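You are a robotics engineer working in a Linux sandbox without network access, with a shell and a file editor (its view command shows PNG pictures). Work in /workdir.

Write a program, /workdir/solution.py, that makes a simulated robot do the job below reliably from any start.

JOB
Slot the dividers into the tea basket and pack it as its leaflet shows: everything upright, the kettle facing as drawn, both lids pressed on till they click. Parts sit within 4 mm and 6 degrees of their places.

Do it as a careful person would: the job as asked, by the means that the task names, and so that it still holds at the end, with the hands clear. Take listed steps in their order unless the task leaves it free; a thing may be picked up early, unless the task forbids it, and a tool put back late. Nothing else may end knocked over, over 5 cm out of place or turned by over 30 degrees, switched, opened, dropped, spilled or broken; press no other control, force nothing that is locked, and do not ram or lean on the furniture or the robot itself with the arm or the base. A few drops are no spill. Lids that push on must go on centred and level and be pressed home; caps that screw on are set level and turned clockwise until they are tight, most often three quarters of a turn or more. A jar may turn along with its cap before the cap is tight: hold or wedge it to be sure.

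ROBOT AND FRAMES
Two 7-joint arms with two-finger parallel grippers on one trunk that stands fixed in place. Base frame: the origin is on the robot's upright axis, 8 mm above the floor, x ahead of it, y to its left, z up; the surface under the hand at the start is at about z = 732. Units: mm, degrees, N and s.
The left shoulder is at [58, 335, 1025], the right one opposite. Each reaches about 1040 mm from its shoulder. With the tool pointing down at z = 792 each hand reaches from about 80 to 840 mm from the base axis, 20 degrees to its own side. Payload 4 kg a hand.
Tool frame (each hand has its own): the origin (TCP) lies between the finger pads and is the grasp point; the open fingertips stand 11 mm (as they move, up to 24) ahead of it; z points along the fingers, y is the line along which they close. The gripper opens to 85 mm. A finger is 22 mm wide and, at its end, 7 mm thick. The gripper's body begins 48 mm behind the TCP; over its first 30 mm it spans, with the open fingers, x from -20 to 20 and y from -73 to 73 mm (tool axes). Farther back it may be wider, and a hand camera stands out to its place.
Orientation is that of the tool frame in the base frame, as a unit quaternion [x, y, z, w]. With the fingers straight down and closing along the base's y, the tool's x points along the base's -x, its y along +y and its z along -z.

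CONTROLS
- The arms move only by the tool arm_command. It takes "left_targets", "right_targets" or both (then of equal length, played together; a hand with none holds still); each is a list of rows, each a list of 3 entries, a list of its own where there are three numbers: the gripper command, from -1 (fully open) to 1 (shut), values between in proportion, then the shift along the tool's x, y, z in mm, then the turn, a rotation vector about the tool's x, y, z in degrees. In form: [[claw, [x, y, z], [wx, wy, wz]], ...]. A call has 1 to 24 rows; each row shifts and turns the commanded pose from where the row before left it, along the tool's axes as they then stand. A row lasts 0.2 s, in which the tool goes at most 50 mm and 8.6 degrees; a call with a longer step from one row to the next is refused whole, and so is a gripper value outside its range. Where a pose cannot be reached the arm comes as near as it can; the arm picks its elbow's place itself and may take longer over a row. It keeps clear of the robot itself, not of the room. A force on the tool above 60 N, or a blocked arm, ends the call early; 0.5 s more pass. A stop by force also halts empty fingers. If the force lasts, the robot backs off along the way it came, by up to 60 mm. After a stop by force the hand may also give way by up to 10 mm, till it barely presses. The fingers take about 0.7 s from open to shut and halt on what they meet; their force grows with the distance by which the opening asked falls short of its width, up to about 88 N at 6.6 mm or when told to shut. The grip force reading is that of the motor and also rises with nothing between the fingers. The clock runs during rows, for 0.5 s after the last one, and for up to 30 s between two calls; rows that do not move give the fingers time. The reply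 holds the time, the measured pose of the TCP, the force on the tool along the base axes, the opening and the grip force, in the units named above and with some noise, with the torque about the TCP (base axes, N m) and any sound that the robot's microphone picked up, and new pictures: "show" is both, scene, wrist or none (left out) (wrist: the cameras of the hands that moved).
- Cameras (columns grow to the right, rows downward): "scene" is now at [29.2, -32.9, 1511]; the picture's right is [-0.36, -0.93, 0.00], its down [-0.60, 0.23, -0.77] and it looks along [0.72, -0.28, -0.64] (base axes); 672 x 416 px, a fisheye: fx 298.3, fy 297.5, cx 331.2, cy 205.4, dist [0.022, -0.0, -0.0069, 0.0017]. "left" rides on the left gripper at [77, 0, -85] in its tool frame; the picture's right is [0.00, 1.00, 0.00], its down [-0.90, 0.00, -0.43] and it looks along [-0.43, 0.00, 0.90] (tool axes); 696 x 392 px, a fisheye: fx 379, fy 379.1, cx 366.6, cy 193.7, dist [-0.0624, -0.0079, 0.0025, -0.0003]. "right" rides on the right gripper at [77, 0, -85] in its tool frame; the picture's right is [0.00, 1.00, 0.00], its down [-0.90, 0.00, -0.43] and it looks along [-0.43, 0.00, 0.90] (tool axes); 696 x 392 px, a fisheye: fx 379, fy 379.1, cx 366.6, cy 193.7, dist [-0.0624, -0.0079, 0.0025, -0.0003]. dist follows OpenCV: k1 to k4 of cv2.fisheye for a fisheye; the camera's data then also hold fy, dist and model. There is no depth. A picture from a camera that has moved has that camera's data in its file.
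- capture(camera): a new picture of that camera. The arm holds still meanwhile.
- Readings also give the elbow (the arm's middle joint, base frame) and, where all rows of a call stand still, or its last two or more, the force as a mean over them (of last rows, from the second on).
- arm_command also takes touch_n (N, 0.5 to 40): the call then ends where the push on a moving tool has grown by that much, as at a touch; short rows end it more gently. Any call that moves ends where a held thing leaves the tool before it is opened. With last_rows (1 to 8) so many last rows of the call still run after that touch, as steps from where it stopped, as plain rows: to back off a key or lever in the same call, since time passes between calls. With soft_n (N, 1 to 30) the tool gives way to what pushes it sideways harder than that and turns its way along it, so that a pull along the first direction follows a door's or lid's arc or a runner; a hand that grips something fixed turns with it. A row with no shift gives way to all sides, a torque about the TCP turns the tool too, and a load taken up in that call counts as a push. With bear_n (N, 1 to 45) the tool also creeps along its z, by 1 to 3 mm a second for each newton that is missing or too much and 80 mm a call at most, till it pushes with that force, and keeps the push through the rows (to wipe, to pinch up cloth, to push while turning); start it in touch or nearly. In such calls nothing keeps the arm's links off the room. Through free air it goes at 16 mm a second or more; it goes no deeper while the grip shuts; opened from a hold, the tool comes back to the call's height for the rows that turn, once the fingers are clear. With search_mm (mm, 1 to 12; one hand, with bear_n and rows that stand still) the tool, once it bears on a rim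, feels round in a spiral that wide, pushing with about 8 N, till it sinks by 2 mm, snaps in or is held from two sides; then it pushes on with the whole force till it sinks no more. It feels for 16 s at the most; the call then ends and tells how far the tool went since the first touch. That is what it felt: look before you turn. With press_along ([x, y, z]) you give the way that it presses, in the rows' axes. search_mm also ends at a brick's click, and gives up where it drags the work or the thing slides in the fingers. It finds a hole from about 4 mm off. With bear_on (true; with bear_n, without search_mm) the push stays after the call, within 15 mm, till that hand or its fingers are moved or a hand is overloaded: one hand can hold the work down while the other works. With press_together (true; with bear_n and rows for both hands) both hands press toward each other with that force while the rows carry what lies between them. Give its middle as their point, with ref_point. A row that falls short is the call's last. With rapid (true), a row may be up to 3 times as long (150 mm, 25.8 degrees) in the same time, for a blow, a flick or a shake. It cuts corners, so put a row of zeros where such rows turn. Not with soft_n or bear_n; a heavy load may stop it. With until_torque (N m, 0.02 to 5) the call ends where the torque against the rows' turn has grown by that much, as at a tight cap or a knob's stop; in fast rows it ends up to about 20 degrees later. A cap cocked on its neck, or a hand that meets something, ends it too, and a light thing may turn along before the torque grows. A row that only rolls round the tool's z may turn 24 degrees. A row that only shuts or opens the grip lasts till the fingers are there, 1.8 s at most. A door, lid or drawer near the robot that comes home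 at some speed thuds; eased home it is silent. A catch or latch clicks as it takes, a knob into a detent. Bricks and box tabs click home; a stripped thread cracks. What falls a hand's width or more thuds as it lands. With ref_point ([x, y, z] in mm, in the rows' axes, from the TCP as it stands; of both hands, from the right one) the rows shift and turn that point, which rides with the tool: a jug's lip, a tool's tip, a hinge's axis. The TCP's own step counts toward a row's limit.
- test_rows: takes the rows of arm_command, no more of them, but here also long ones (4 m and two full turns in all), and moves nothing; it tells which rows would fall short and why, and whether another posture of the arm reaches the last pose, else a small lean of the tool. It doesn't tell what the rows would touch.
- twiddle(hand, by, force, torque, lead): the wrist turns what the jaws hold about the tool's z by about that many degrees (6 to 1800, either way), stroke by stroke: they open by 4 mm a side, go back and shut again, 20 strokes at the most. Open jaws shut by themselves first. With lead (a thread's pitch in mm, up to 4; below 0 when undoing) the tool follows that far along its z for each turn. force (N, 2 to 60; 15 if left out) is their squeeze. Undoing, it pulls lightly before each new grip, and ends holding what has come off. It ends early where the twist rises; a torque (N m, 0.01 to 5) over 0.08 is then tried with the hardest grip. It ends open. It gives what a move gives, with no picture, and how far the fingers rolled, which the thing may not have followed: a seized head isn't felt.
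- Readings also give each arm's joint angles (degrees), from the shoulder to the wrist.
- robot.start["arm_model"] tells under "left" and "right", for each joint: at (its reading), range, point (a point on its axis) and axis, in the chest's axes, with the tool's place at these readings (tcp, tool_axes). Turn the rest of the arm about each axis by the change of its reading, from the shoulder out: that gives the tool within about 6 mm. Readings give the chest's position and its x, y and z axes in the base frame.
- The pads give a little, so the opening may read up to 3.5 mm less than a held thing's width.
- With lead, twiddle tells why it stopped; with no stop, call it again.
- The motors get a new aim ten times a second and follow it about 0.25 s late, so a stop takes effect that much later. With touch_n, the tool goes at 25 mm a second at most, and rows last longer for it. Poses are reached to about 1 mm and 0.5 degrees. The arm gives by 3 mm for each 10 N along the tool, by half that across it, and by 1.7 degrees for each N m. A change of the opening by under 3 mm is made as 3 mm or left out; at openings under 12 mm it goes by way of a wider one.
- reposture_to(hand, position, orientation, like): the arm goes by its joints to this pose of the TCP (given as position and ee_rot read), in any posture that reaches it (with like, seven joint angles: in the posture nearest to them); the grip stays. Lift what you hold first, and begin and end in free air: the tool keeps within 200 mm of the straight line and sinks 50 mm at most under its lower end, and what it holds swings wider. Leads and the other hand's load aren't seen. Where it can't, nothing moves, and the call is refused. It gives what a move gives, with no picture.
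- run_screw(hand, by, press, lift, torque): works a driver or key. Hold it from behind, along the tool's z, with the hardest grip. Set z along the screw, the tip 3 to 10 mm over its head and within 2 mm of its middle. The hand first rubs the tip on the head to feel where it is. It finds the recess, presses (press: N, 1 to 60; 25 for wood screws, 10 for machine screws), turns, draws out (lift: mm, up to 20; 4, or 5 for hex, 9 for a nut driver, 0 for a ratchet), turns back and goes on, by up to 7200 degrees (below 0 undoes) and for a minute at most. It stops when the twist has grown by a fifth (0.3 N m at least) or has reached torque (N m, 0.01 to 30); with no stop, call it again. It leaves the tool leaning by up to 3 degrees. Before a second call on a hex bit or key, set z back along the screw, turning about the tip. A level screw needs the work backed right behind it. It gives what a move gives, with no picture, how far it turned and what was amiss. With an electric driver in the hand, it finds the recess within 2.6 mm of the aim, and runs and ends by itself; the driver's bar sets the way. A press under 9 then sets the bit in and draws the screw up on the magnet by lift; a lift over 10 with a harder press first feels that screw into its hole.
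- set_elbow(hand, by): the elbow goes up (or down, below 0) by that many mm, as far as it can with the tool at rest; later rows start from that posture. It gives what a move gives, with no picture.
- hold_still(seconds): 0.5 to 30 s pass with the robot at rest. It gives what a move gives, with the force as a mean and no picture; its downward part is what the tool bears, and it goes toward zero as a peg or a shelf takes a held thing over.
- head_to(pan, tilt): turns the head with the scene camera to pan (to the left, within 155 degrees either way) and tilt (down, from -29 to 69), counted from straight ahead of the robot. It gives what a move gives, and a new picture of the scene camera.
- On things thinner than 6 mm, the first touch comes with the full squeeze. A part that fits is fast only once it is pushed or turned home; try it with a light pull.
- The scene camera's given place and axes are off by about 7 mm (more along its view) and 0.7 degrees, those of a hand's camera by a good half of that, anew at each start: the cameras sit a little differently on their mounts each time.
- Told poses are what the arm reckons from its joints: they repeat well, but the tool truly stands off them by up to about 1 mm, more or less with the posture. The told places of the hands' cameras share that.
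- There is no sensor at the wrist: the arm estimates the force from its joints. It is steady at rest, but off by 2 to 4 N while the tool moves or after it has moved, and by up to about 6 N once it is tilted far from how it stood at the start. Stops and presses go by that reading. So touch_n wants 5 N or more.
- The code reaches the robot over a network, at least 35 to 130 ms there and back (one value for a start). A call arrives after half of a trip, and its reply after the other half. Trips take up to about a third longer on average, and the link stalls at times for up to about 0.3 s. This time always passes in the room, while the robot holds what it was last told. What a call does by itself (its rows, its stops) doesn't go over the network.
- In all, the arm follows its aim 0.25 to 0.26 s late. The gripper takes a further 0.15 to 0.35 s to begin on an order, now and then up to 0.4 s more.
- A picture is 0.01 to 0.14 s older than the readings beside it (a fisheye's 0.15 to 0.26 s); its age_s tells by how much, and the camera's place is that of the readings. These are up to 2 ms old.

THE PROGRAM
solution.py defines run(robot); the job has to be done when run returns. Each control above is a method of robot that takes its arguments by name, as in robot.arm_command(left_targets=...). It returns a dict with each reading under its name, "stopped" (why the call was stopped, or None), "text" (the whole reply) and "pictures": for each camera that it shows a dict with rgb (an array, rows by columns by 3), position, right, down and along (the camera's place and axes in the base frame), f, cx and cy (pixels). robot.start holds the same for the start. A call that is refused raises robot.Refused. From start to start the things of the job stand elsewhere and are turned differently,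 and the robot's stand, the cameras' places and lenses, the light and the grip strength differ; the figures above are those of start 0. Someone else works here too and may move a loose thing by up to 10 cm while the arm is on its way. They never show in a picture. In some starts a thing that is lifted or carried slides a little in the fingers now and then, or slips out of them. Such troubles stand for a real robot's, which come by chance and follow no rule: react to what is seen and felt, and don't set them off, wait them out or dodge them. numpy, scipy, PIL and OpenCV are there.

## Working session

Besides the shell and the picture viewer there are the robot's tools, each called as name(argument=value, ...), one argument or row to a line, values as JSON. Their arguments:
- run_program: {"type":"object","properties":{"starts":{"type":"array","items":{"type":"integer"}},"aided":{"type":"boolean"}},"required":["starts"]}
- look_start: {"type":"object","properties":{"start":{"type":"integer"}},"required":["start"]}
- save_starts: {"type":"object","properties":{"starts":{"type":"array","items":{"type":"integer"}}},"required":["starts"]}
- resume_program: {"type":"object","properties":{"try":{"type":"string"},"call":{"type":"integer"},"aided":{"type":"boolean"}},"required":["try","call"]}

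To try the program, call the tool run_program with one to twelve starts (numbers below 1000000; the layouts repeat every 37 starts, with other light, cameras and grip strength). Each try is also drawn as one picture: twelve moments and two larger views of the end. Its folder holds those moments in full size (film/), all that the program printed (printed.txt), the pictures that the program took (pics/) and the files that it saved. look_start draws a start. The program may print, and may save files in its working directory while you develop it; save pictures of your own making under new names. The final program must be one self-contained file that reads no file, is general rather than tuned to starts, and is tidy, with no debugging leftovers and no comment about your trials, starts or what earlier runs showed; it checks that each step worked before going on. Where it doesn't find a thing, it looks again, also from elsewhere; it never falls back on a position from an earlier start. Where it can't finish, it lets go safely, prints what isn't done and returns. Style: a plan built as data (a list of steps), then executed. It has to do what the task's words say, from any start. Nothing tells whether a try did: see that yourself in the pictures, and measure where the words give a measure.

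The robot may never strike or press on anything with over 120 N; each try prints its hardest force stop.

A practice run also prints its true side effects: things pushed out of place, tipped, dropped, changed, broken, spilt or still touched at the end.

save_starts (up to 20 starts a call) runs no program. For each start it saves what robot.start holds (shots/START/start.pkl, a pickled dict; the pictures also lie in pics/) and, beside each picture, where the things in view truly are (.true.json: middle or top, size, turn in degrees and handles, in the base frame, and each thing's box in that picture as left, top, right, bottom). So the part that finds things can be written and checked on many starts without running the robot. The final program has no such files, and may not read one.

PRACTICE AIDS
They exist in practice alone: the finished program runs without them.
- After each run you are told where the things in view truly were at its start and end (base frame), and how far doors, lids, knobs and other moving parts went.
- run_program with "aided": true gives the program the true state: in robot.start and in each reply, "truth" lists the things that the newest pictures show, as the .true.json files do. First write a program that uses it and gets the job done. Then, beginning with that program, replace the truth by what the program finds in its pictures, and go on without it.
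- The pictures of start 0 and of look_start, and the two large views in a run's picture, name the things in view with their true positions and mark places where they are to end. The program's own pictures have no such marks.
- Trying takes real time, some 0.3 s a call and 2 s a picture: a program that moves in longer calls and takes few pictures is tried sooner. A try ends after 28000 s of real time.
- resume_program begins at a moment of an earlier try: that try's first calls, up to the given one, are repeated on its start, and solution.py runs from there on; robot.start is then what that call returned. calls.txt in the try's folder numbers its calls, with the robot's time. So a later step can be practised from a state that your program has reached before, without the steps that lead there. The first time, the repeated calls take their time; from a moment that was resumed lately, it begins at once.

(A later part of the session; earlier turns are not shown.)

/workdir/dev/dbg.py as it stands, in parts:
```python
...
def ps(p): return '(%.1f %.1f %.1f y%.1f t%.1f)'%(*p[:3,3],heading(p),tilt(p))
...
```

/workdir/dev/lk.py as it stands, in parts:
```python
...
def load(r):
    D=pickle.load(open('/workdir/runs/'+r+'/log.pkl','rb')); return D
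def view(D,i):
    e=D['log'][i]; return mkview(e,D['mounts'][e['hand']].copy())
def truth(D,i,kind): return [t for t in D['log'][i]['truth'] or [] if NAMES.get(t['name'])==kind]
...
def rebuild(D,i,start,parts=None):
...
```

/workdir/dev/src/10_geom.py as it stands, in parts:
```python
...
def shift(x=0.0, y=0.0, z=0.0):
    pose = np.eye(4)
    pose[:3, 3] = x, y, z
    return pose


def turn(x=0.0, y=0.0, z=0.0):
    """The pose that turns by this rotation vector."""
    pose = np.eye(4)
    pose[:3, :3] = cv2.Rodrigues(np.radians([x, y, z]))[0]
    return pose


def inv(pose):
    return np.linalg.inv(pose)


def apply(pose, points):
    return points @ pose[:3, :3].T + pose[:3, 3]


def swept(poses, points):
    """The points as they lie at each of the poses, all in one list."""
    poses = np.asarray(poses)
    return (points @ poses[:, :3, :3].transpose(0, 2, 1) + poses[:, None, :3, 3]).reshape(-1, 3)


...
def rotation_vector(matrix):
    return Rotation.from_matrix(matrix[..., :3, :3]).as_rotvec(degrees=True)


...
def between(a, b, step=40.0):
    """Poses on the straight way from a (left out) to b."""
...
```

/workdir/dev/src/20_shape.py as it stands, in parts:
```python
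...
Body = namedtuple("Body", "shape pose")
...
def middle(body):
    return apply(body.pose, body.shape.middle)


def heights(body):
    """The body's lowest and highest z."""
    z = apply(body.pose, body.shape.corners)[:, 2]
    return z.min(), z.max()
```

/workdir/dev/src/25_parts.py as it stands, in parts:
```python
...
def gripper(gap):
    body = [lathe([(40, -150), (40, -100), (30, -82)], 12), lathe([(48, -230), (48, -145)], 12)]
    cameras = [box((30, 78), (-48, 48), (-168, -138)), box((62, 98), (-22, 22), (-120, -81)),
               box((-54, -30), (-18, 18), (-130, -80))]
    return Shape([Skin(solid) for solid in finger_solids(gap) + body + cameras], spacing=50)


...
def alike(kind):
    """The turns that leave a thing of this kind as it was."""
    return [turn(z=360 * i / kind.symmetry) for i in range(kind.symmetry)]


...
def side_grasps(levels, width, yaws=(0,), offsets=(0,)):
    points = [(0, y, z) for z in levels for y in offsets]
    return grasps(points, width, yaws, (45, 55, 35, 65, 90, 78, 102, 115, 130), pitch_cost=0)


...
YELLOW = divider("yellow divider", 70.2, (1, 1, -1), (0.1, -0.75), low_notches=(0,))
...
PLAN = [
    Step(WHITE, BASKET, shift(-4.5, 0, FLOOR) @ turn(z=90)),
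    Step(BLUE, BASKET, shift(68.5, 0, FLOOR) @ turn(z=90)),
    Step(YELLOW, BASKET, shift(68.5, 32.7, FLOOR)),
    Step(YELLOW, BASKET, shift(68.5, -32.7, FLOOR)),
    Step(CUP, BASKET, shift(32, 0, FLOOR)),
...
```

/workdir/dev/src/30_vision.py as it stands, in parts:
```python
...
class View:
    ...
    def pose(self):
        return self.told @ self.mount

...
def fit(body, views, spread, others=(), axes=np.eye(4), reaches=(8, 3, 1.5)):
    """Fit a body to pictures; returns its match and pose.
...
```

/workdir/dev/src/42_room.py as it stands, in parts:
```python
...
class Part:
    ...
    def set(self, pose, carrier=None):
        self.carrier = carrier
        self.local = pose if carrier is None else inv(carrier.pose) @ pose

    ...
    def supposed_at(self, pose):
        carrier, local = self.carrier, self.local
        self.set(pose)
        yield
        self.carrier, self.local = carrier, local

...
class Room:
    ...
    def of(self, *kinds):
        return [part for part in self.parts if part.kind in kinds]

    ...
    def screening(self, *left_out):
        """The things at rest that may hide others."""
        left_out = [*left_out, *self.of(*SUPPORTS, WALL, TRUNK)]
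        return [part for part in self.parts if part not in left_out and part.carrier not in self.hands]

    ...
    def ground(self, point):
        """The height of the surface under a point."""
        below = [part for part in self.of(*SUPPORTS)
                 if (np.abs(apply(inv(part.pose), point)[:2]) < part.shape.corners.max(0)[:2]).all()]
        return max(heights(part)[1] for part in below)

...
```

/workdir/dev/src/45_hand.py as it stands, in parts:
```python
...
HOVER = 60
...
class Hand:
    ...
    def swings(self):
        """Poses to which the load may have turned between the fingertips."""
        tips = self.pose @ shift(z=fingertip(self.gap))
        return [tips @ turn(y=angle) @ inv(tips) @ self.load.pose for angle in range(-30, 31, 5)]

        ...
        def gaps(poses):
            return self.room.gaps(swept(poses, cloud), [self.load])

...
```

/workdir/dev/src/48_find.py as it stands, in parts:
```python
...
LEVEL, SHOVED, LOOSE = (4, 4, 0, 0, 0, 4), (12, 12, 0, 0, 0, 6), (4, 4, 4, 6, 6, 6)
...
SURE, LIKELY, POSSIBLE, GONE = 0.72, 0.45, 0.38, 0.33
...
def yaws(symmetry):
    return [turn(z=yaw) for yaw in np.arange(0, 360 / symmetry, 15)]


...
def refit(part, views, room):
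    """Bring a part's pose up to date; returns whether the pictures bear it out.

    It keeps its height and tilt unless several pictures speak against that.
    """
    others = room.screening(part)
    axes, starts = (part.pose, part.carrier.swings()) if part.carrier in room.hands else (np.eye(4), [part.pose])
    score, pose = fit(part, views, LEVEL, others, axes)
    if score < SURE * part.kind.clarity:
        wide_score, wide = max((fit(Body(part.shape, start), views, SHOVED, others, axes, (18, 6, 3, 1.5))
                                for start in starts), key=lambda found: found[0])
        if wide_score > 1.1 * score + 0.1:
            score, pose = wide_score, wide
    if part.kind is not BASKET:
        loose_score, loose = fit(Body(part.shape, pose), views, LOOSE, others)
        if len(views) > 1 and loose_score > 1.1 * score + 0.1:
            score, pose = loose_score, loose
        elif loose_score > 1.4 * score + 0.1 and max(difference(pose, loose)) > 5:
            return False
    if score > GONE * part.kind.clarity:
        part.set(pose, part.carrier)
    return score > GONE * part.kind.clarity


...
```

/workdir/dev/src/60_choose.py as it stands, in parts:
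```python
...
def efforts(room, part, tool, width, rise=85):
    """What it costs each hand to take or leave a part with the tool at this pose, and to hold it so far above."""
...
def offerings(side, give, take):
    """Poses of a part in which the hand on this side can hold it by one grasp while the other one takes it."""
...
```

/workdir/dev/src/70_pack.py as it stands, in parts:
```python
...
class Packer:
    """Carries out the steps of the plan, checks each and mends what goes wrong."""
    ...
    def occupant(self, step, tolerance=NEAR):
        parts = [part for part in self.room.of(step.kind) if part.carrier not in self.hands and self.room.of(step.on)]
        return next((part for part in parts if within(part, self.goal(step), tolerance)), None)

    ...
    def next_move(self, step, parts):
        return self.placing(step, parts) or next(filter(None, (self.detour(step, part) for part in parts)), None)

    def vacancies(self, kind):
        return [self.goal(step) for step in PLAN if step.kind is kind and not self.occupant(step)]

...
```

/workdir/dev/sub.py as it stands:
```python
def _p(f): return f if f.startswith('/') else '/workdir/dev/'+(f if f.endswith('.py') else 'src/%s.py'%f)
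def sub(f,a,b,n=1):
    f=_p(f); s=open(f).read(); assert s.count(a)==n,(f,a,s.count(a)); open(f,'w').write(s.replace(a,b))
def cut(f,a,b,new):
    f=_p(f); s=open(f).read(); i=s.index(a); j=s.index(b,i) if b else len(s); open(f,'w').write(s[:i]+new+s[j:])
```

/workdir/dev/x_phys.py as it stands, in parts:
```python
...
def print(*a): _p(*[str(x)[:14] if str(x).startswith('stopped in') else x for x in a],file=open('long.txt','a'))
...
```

resume_program(
  try="034_start1",
  call=365,
  aided=true,
)

```text
start 1: the program ran to its end; ended at 924 s after 184 calls; force stops 0; side effects: none; picture: runs/035_start1/film.png
truly, at the start (base frame, mm): purple tea basket middle [547.0, 26.0, 778.0], turned -77.0 degrees; short yellow divider middle [414.0, 434.0, 778.0], turned 13.0 degrees; notched blue divider middle [422.0, 401.0, 778.0], turned 13.0 degrees; short yellow divider middle [430.0, 368.0, 778.0], turned 13.0 degrees; plain white divider middle [438.0, 335.0, 778.0], turned 13.0 degrees; small travel kettle middle [514.0, 268.0, 811.0], turned -77.0 degrees; small tea glass middle [690.0, -170.0, 792.0], turned 5.0 degrees; small fluted cup middle [611.0, -231.0, 783.0], turned 12.0 degrees; small tea glass middle [701.0, -292.0, 792.0], turned 103.0 degrees; small fluted cup middle [613.0, -342.0, 783.0], turned 44.0 degrees; square sugar tub middle [441.0, -209.0, 780.0], turned -67.0 degrees; blue tissue pack middle [381.0, -8.0, 790.0], turned -12.0 degrees; black kettle lid middle [364.0, 213.0, 766.0], turned 103.0 degrees; pink tub lid middle [472.0, -326.0, 757.0], turned 13.0 degrees; divider stand middle [426.0, 384.0, 759.0], turned -77.0 degrees; wooden packing board middle [510.0, 32.0, 745.0], turned -77.0 degrees
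truly, at the end (base frame, mm): purple tea basket middle [547.0, 27.0, 778.0], turned -76.0 degrees; short yellow divider middle [404.0, 478.0, 742.0], turned 16.0 degrees; notched blue divider middle [563.0, -39.0, 776.0], turned -166.0 degrees; short yellow divider middle [595.0, -31.0, 776.0], turned 104.0 degrees; plain white divider middle [546.0, 32.0, 776.0], turned 14.0 degrees; small travel kettle middle [514.0, 268.0, 811.0], turned -77.0 degrees; small tea glass middle [690.0, -170.0, 792.0], turned 5.0 degrees; small fluted cup middle [611.0, -231.0, 783.0], turned 12.0 degrees; small tea glass middle [701.0, -292.0, 792.0], turned 103.0 degrees; small fluted cup middle [613.0, -342.0, 783.0], turned 44.0 degrees; square sugar tub middle [441.0, -209.0, 780.0], turned -67.0 degrees; blue tissue pack middle [381.0, -8.0, 790.0], turned -12.0 degrees; black kettle lid middle [364.0, 213.0, 766.0], turned 103.0 degrees; pink tub lid middle [472.0, -326.0, 757.0], turned 13.0 degrees; divider stand middle [425.0, 385.0, 759.0], turned -77.0 degrees; chrome thumb nut middle [477.0, 564.0, 749.0], turned 102.0 degrees
Setback: there is no way to move the yellow divider.
Setback: there is no way to move the yellow divider.
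Setback: there is no way to move the yellow divider.
Setback: there is no way to move the yellow divider.
Setback: there is no way to move the yellow divider.
Setback: there is no way to move the yellow divider.
Setback: there is no way to move the yellow divider.
Setback: there is no way to move the yellow divider.
Setback: there is no way to move the yellow divider.
Setback: there is no way to move the yellow divider.
Stopped: there is no way to move the yellow divider.
Not done: yellow divider, cup, cup, sugar tub, pink lid, tissue pack, glass, glass, kettle, kettle lid.
calls 184 t718 c17 there is no way to move the yellow divider; c34 there is no way to move the yellow divider; c53 there is no way to move the yellow divider; c70 there is no way to move the yellow divider; c89 there is no way to move the yellow divider; c106 there is no way to move the yellow divider; c125 there is no way to move the yellow divider; c142 there is no way to move the yellow divider; c161 there is no way to move the yellow divider; c178 there is no way to move the yellow divider 10
```

```bash
cd /workdir/dev; cat > t.py <<'E'
from lk import *
D=load('034_start9')
i=27
e=D['log'][i]; room,h=rebuild(D,i,9); p=h.load; pose=p.pose; g=h.other; g.gap=44
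g.pose=pose@inv(shift(-84.2,-21.9,16.2)@turn(x=-90)); p.set(pose,g); v=view(D,i)
print(truth(D,i,'white divider'))
print(['%.2f'%fit(Body(p.shape,s),[v],SHOVED,[],pose,(18,6,3,1.5))[0] for s in g.swings()])
R=[fit(Body(p.shape,s),[v],(6,6,6,6,6,6),[],pose,(18,6,3,1.5)) for s in g.swings()]
print(['%.2f'%r[0] for r in R]); q=max(R,key=lambda r:r[0])[1]; print(rotation_vector(inv(pose)@q),apply(inv(pose)@q,p.shape.middle)-p.shape.middle)
D=load('035_start1'); room,h=rebuild(D,4,1)
p=[p for p in room.of(YELLOW) if p.fallen][0]; print(ps(p.pose),heights(p),room.ground(middle(p)))
for yaw in yaws(1)[::3]:
    way=shift(*20*yaw[:3,0]); passed=swept(between(p.pose,way@p.pose,10),p.shape.cloud); G=room.gaps(passed+[0,0,3],[p])
    with p.supposed_at(way@p.pose):
        print(way[:2,3],room.parts[G.argmin()].kind.name,G.min().round(1),[np.round(min(efforts(room,p,p.pose@s@hd.pose,hd.width,HOVER)),1) for hd in p.kind.side_grasps[:8:2] for s in alike(p.kind)[:2]])
with p.supposed_at(shift(y=20)@p.pose):
  for s in alike(p.kind):
    t=p.pose@s@p.kind.side_grasps[0].pose; G=room.gaps(apply(t,gripper(44).cloud),[p]); print(ps(t),[(q.kind.name,x.round(1)) for q,x in zip(room.parts,G) if x<25])
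E
python t.py | sed 's/np.float64//g'
```

```text
[{'name': 'plain white divider', 'centre': [457.0, -3.0, 939.0], 'size': [193.0, 3.0, 44.0], 'yaw': -177.0, 'tilt': 45, 'foot_top_z': [917.0, 961.0]}]
['0.07', '0.07', '0.08', '0.08', '0.10', '0.10', '0.69', '0.69', '0.69', '0.09', '0.07', '0.06', '0.03']
['0.09', '0.07', '0.10', '0.10', '0.08', '0.10', '0.71', '0.71', '0.71', '0.09', '0.07', '0.04', '0.04']
[ 0.51 -0.24  4.48] [ 0.31 -6.91 -8.73]
(411.0 457.3 742.5 y-163.9 t90.0) ((740.8893979371773), (744.1894112482184)) 740.8893979371773
[20.  0.] board -1.4 [(inf), (inf), (inf), (inf), (inf), (inf), (inf), (inf)]
[14.14 14.14] table 3.0 [(inf), (inf), (6.1), (inf), (inf), (inf), (4.5), (inf)]
[ 0. 20.] table 3.0 [(4.6), (inf), (3.4), (inf), (5.0), (inf), (3.2), (inf)]
[-14.14  14.14] table 3.0 [(5.2), (inf), (3.8), (inf), (5.9), (inf), (3.5), (inf)]
[-20.   0.] table 3.0 [(inf), (inf), (inf), (inf), (inf), (inf), (inf), (inf)]
[-14.14 -14.14] board -3.7 [(inf), (inf), (inf), (inf), (inf), (inf), (inf), (inf)]
[ -0. -20.] board -4.1 [(inf), (inf), (inf), (inf), (inf), (inf), (inf), (inf)]
[ 14.14 -14.14] board -4.1 [(inf), (inf), (inf), (inf), (inf), (inf), (inf), (inf)]
(371.3 488.6 765.7 y16.1 t180.0) [('board', (16.6)), ('table', (2.7)), ('divider stand', (13.3))]
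(438.6 508.0 719.4 y-163.9 t0.0) [('board', (19.8)), ('table', (-44.6))]
```

```bash
cd /workdir/dev; cat > t.py <<'E'
from sub import *
sub('48_find','''    others = room.screening(part)
    axes, starts = (part.pose, part.carrier.swings()) if part.carrier in room.hands else (np.eye(4), [part.pose])
    score, pose = fit(part, views, LEVEL, others, axes)
    if score < SURE''','''    others, held = room.screening(part), part.carrier in room.hands
    axes, starts = (part.pose, part.carrier.swings()) if held else (np.eye(4), [part.pose])
    score, pose = fit(part, views, LEVEL, others, axes)
    if held or score < SURE''')
sub('48_find','if len(views) > 1 and loose_score','if (held or len(views) > 1) and loose_score')
sub('48_find','It keeps its height and tilt unless several pictures speak against that.','At rest it keeps its height and tilt, unless several pictures speak against that.')
E
python t.py; cat > t.py <<'E'
from lk import *
D=load('035_start1'); room,h=rebuild(D,4,1)
P=Packer.__new__(Packer); P.room=room; P.hands=room.hands
p=[p for p in room.of(YELLOW) if p.fallen][0]
for st in PLAN[2:4]:
    print(P.occupant(st),len(P.vacancies(YELLOW)))
    with p.supposed_at(shift(y=20)@p.pose): m=P.next_move(st,[p]); print(m and m.cost)
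for hd in p.kind.side_grasps[:8]:
    print(hd.pose[:3,3],[sum(bool(offerings(1,hd,t._replace(pose=s@t.pose))) for t in T for s in alike(p.kind)) for T in (p.kind.top_grasps,p.kind.side_grasps[:8])])
E
python t.py | sed 's/np.float64//g'; head -20 ../runs/035_start1/long.txt | tail -3; grep -A3 -m1 STEP ../runs/035_start1/long.txt
```

```text
<lk.Part object at 0x7f754bb145d0> 1
7.162723480358445
None 1
7.162723480358445
[35.   23.14 21.9 ] [10, 0]
[35.   23.14 21.9 ] [10, 0]
[-35.    23.14  21.9 ] [10, 0]
[-35.    23.14  21.9 ] [10, 0]
[58.2  23.14 21.9 ] [18, 0]
[58.2  23.14 21.9 ] [18, 0]
[-58.2   23.14  21.9 ] [18, 0]
[-58.2   23.14  21.9 ] [18, 0]
c0   add white divider (546.1 31.0 754.9 y13.8 t0.0)
c0   add divider stand (424.5 383.3 750.9 y13.5 t0.0)
c0   add blue divider (562.7 -40.2 754.9 y-166.2 t0.0)
c17 STEP yellow divider t437
c17 TROUBLE advance there is no way to move the yellow divider
c17 RECOVER
c34    refit basket [3, 4, 5] True m0.71 d1.3/0.2 
```

```bash
cd /workdir; ls dev dev/src; cat dev/t.py; grep -c drag_clear runs/035_start1/solution.py; ls runs | tail -20
```

```text
dev:
all.sh
all0.time
all0.txt
all1.txt
all5.txt
all6.txt
build.sh
bundle.pkl
bundle.py
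cal7.pkl
chk.py
dbg.py
dr.py
e1.py
e2.py
e3.py
e4.py
e5.py
e6.py
e7.py
e8.py
e9.py
ev.py
ev2.py
ev3.pkl
ev3.py
ev4.pkl
ev4.py
ev5.py
ev6.py
ev7.py
f032.txt
fin.py
joint.py
kin0.py
kin1.py
lib0.py
lk.py
m.py
mem.py
mkres.py
mont.py
o1.txt
o2.txt
old
pv.py
rect.py
sim.py
sl.py
src
sub.py
summ.py
summ.txt
t.py
t1.py
t10.py
t11.py
t12.py
t2.py
t3.py
t4.py
t5.py
t6.py
t7.py
t8.py
t9.py
t_arm.py
t_cal.py
t_cal2.py
t_rect.py
t_shapes.py
tg.py
trk.py
x_drop.py
x_e1.py
x_geo.py
x_grip.py
x_log.py
x_phys.py
x_res.py
x_run.py
x_survey.py

dev/src:
00_head.py
10_geom.py
20_shape.py
25_parts.py
30_vision.py
40_arm.py
42_room.py
45_hand.py
48_find.py
50_survey.py
60_choose.py
70_pack.py
from lk import *
D=load('035_start1'); room,h=rebuild(D,4,1)
P=Packer.__new__(Packer); P.room=room; P.hands=room.hands
p=[p for p in room.of(YELLOW) if p.fallen][0]
for st in PLAN[2:4]:
    print(P.occupant(st),len(P.vacancies(YELLOW)))
    with p.supposed_at(shift(y=20)@p.pose): m=P.next_move(st,[p]); print(m and m.cost)
for hd in p.kind.side_grasps[:8]:
    print(hd.pose[:3,3],[sum(bool(offerings(1,hd,t._replace(pose=s@t.pose))) for t in T for s in alike(p.kind)) for T in (p.kind.top_grasps,p.kind.side_grasps[:8])])
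2
032_start214
032_start216
032_start217
032_start218
033_start226
033_start229
033_start234
033_start238
033_start241
033_start244
033_start246
033_start247
033_start248
033_start256
034_start1
034_start2
034_start4
034_start7
034_start9
035_start1
```

```bash
cd /workdir/dev; cat src/70_pack.py
```

```text
# ---------------------------------------------------------------- packing

ATTEMPTS = 10
NEAT, TOLERATED, NEAR = (2.4, 3.5), (4, 6), (16, 35)
FEELERS = [(0, 0), (0, 0), (2, 0), (-2, 0), (0, 2), (0, -2), (4, 0), (-4, 0)]


def within(part, goal, tolerance):
    """Whether a part is at a place, to within so many mm and degrees."""
    local, period = inv(goal) @ part.pose, 360 / part.kind.symmetry
    twist = 0 if part.kind.symmetry == ROUND else abs((heading(local) + period / 2) % period - period / 2)
    off = np.linalg.norm(apply(local, part.shape.middle) - part.shape.middle)
    return off < tolerance[0] and max(tilt(local), twist) < tolerance[1]


class Packer:
    """Carries out the steps of the plan, checks each and mends what goes wrong."""

    def __init__(self, robot):
        self.room = Room()
        self.hands = [Hand(robot, name, self.room) for name in ("left", "right")]
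        self.surveyor = Surveyor(robot, self.room)
        self.focus = None

    def work(self, plan):
        """Do the steps in their order, look the result over, and redo what is amiss."""
        self.persist(lambda attempt: self.surveyor.ready, self.surveyor.get_bearings)
        for _ in range(3):
            for step in plan:
                self.persist(lambda attempt: self.done(step, NEAT if attempt < 3 else TOLERATED),
                             lambda: self.advance(step))
            self.surveyor.look_again(middle(self.room.one(BASKET)))
            if not self.undone(plan):
                return

    def persist(self, finished, action):
        """Repeat an action till it has had its effect, taking stock after each mishap."""
        trouble, shaken = Trouble("a part keeps ending up out of place"), False
        for attempt in range(ATTEMPTS):
            try:
                if shaken:
                    self.recover()
                    shaken = False
                if finished(attempt):
                    return
                action()
            except Trouble as mishap:
                print(f"Setback: {mishap}.")
                trouble, shaken = mishap, True
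        if shaken or not finished(ATTEMPTS):
            raise trouble

    def goal(self, step):
        return self.room.one(step.on).pose @ step.place

    def occupant(self, step, tolerance=NEAR):
        parts = [part for part in self.room.of(step.kind) if part.carrier not in self.hands and self.room.of(step.on)]
        return next((part for part in parts if within(part, self.goal(step), tolerance)), None)

    def done(self, step, tolerance):
        """Whether the step's part is in its place, or has become one with its lid or its vessel."""
        return not self.room.expected[step.kind] or not step.makes and self.occupant(step, tolerance) is not None

    def undone(self, plan):
        return [step for step in plan if not self.done(step, TOLERATED)]

    def advance(self, step):
        """Move a part to the step's place, or else nearer to that, or else a thing that is in its way."""
        placed = [self.occupant(other) for other in PLAN[:PLAN.index(step)]]
        parts = [part for part in self.room.of(step.kind) if part not in placed]
        parts = [part for part in parts if part.carrier in self.hands or part is self.occupant(step)] or parts
        if not parts:
            self.focus = None
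            raise Trouble(f"the {step.kind.name} is not to be found")
        self.focus = middle(parts[0])
        move = self.next_move(step, parts) or self.clearing(step, parts)
        if move:
            self.carry_out(step, move)
        elif not any(self.drag_clear(step, part) for part in parts if part.kind in DIVIDERS and part.fallen):
            raise Trouble(f"there is no way to move the {step.kind.name}")

    def carry_out(self, step, move):
        carrier = move.carrier or self.room.one(BOARD)
        place = inv(carrier.pose) @ move.goal
        with move.hand.noting_setbacks():
            self.pick(move)
            if move.takeover:
                self.hand_over(move.hand, move.takeover)
            elif step.makes and move.carrier:
                self.press_on(move.hand, step, place)
            else:
                self.put(move.hand, carrier, place)

    def next_move(self, step, parts):
        return self.placing(step, parts) or next(filter(None, (self.detour(step, part) for part in parts)), None)

    def vacancies(self, kind):
        return [self.goal(step) for step in PLAN if step.kind is kind and not self.occupant(step)]

    def placing(self, step, parts):
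        """The easiest move of one of the parts to the step's place, or else to a like one; or None."""
        room, carrier = self.room, self.room.one(step.on)
        parts = [part for part in parts if part.carrier in self.hands or not part.fallen]
        move = cheapest(room, parts, [self.goal(step)])
        if move is None or move.cost > 1.5 * AWKWARD:
            outside = [part for part in parts if part.carrier is not carrier]
            move = cheapest(room, outside, self.vacancies(step.kind)) or move
        return move and move._replace(carrier=carrier)

    def detour(self, step, part):
        """A move after which a part is easier to take: in the other hand, upright, or lying on a free spot; or None."""
        room, held = self.room, part.carrier in self.hands
        if part.kind in DIVIDERS:
            goals = self.vacancies(step.kind) or [self.goal(step)]
            return best_handover(room, part, goals) if held or tilt(part.pose) > 5 else None
        if not (held or part.fallen):
            return preparing(room, part, stands(room, part), lambda: self.placing(step, [part]))
        move = standing_up(room, part)
        if move is None or move.cost > AWKWARD and part.carrier is None:
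            move = preparing(room, part, beds(room, part), lambda: standing_up(room, part)) or move
        return move

    def clearing(self, step, parts):
        """A move that takes away a loose thing that props up one of the parts, or is in the step's way; or None."""
        def distance(other):
            return min(np.linalg.norm(middle(other) - point) for point in (self.goal(step)[:3, 3], *map(middle, parts)))

        room = self.room
        loose = [other for other in room.of(*PACKED) if other.carrier in (None, room.one(BOARD))
                 and other not in parts and other.kind not in DIVIDERS and distance(other) < 220]
        for other in sorted(loose, key=distance):
            with other.supposed_at(shift(z=-1000)):
                helps = self.next_move(step, parts)
            poses = (beds if other.fallen else stands)(room, other)
            move = helps and preparing(room, other, poses, lambda: self.next_move(step, parts))
            if not move and any(part.fallen and distances(part, other).min() < 4 for part in parts):
                move = cheapest(room, [other], poses)
            if move:
                return move
        return None

    def drag_clear(self, step, part):
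        """Drag a flat part under the fingertips to where it can be taken; returns whether there is such a place."""
        for way in (shift(*distance * yaw[:3, 0]) for distance in (20, 40) for yaw in yaws(1)[::3]):
            passed = swept(between(part.pose, way @ part.pose, 10), part.shape.cloud)
            with part.supposed_at(way @ part.pose):
                helps = self.room.gaps(passed + [0, 0, 3], [part]).min() > 1 and self.next_move(step, [part])
            if helps:
                hand, _ = self.touch(part, 0, 0, 6)
                hand.play(between(hand.pose, way @ hand.pose, 3), bear_n=10)
                part.set(way @ part.pose)
                self.stand_back(hand, part)
                return True
        return False

    def hand_over(self, hand, takeover):
        hand.go(takeover.goal @ inv(hand.load.local))
        hand.stay()
        self.grip(takeover)
        hand.other.stay()
        hand.withdraw()
        hand.park()
        hand.other.park()
        if not takeover.grasp.sink:
            self.inspect(hand.other)

    def inspect(self, hand):
        """Show a load's side to the other hand's camera, to see how it sits in the fingers."""
        eye = (hand.other.lookout @ CAMERA)[:3, 3]
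        sight = unit(middle(self.room.one(BASKET)) + [0, 0, 140] - eye)
        tools = [shift(*eye + distance * sight) @ turn(z=np.degrees(np.arctan2(sight[1], sight[0])) + yaw) @ DOWN
                 for distance in (350, 400) for yaw in (90, -90)]
        tools = [tool for tool in tools if hand.strain(tool) < AWKWARD
                 and self.room.gaps(apply(tool, hand.cloud()), [hand.load]).min() > 20]
        if tools:
            hand.go(min(tools, key=lambda tool: hand.strain(tool) + difference(hand.pose, tool)[1] / 90))
            refit_load(hand, hand.look(), self.room)

    def confirm(self, part, view):
        if not refit(part, [view], self.room):
            self.focus = middle(part)
            raise Trouble(f"the {part.kind.name} is not where it was")

    def pick(self, move):
        if not move.hand.load:
            self.grip(move)
            if move.hand.slide(shift(z=HOVER) @ move.hand.pose) or not move.hand.grips:
                raise Trouble(f"the {move.part.kind.name} did not come up")

    def grip(self, move):
        room, hand, part, grasp = self.room, move.hand, move.part, move.grasp
        self.focus, hand.aim = middle(part), part.pose @ grasp.pose
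        hand.set_gap(85)
        hand.go(part.pose @ grasp.pose @ shift(z=-HOVER))
        self.confirm(part, hand.look())
        tool = part.pose @ grasp.pose
        play = min((20, 14, RELEASE), key=lambda play: tightness(room, part, tool, grasp.width, play) + 20 / play)
        hand.set_gap(opening(grasp.width, play))
        hand.settle(tool @ shift(z=-HOVER))
        stopped = hand.slide(tool, touch=8)
        if stopped and difference(hand.pose, tool)[0] > 3:
            raise Trouble(f"something is in the way at the {part.kind.name}")
        if not stopped:
            hand.settle(tool)
        if fit(part, [hand.look()], LEVEL, room.screening(part))[0] < GONE * part.kind.clarity:
            raise Trouble(f"the {part.kind.name} is not between the fingers")
        if grasp.sink:
            hand.slide(tool @ shift(z=grasp.sink), touch=6)
            hand.slide(hand.pose @ shift(z=fingertip(hand.gap) - fingertip(grasp.width) + 0.5))
            grasp = grasp._replace(pose=grasp.pose @ shift(z=(inv(tool) @ hand.pose)[2, 3]))
        hand.close_on(part.kind, grasp.width)
        if not hand.grips:
            if part.carrier is None:
                room.parts.remove(part)
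            raise Trouble(f"the fingers missed the {part.kind.name}")
        hand.grasp = grasp
        part.set(hand.pose @ inv(grasp.pose), hand)

    def put(self, hand, carrier, place):
        part = hand.load
        short = self.lower(hand, carrier, place, 12)
        part.set(carrier.pose @ place, carrier)
        hand.set_gap(opening(hand.grasp.width, RELEASE))
        if part.kind in DIVIDERS and carrier.kind is BASKET and short > 3:
            for end in (1, -1, 1):
                hand.back_out()
                hand, short = self.touch(part, end * (part.shape.corners[:, 0].max() - 30), 0, 15)
            if short > 3:
                raise Impasse(f"the {part.kind.name} is jammed")
        self.stand_back(hand, part)

    def press_on(self, hand, step, place):
        """Set a lid on its vessel and press it till it clicks: as it is held, or else with the fingertips on top."""
        lid, vessel, width, hand.clicked = hand.load, self.room.one(step.on), hand.grasp.width, False
        self.lower(hand, vessel, place, 5.5)
        hand.press()
        lid.set(vessel.pose @ place, vessel)
        hand.set_gap(opening(width, RELEASE))
        if not hand.clicked:
            self.stand_back(hand, lid)
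        if not hand.clicked and within(lid, vessel.pose @ place, TOLERATED):
            hand, _ = self.touch(lid, 0, max(width - 28, 0), 6)
            hand.press()
        if not hand.clicked:
            raise Trouble(f"the {lid.kind.name} does not click")
        self.stand_back(hand, self.room.join(step))

    def touch(self, part, x, gap, force):
        """Set fingertips on a part's top, x from its middle; returns the hand and how far short it stopped."""
        hand, tool = best_touch(self.room, part, x, gap)
        hand.clicked = False
        hand.go(tool @ shift(z=-HOVER))
        hand.set_gap(gap)
        hand.slide(shift(z=-1.5) @ tool, touch=force)
        return hand, (hand.pose - tool)[2, 3]

    def stand_back(self, hand, part):
        """Leave a part, and see where it has come to rest."""
        hand.back_out()
        view = hand.look()
        if part.carrier is not self.room.one(BOARD):
            self.confirm(self.room.one(BASKET), view)
        self.confirm(part, view)

    def lower(self, hand, carrier, place, allowance):
        """Bring the load down, feeling about if it catches farther short of its place than is allowed.

        A divider that takes the basket up with it is set back as it was. Returns how far short the load is.
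        """
        room, part, basket = self.room, hand.load, self.room.one(BASKET)

        def tool():
            return carrier.pose @ place @ inv(part.local)

        def check():
            view = hand.look()
            if not hand.grips:
                raise Trouble(f"the {part.kind.name} has slipped out")
            if carrier.kind is not BOARD:
                self.confirm(basket, view)
            return view

        self.focus, hand.aim = (carrier.pose @ place)[:3, 3], tool()
        rise = next((rise for rise in range(30, 200, 10)
                     if room.gaps(apply(shift(z=rise) @ tool(), hand.cloud()), [part]).min() > 12), 200)
        for tries, offset in enumerate(FEELERS):
            if tries == 1 and part.kind in DIVIDERS:
                self.inspect(hand)
            if tries < 2:
                hand.go(shift(z=rise) @ tool())
            refit_load(hand, check(), room)
            aim = shift(*(carrier.pose @ place)[:3, :2] @ offset) @ tool()
            hand.settle(shift(z=rise) @ aim)
            if not hand.slide(shift(z=4) @ aim, touch=8):
                hand.settle(shift(z=4) @ aim)
                hand.slide(shift(z=-1.5) @ aim, touch=6)
            view, short = check(), (hand.pose - aim)[2, 3]
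            if short < allowance:
                return short
            refit_load(hand, view, room)
            hand.slide(shift(z=short) @ tool(), touch=8)
            hand.slide(shift(z=rise) @ tool())
            if part.kind in DIVIDERS and carrier is basket and not refit(basket, [hand.look()], room):
                hand.slide(shift(z=short) @ tool(), touch=8)
                return short
        raise Trouble(f"the {part.kind.name} does not go into its place")

    def recover(self):
        """Draw the hands back after a mishap, and find out how things stand."""
        for hand in sorted(self.hands, key=lambda hand: bool(hand.load)):
            hand.rest()
            if hand.load and not hand.grips:
                self.focus = at_height(hand.pose, self.room.one(BOARD).pose[2, 3] + 30)[:3, 3]
                self.room.parts.remove(hand.load)
            hand.withdraw()
            hand.parked &= not hand.load
        if self.surveyor.ready and self.focus is not None:
            self.surveyor.look_again(self.focus)
        elif self.surveyor.ready:
            self.surveyor.search_everywhere()

    def let_go(self):
        """Set down what is still held, and take the hands away."""
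        for hand in self.hands:
            with contextlib.suppress(Trouble):
                move = hand.load and standing_up(self.room, hand.load)
                if move:
                    self.put(hand, self.room.one(BOARD), inv(self.room.one(BOARD).pose) @ move.goal)
            with contextlib.suppress(Trouble):
                if hand.load:
                    hand.slide(at_height(hand.pose, self.room.one(BOARD).pose[2, 3]), touch=8)
                    hand.load.set(hand.load.pose)
                hand.withdraw()
                hand.park()


def run(robot):
    packer = Packer(robot)
    try:
        packer.work(PLAN)
    except (Trouble, Impasse) as trouble:
        print(f"Stopped: {trouble}.")
    finally:
        packer.let_go()
    undone = [step.kind.name for step in packer.undone(PLAN)]
    print("Not done: " + ", ".join(undone) + "." if undone else "The basket is packed.")
```

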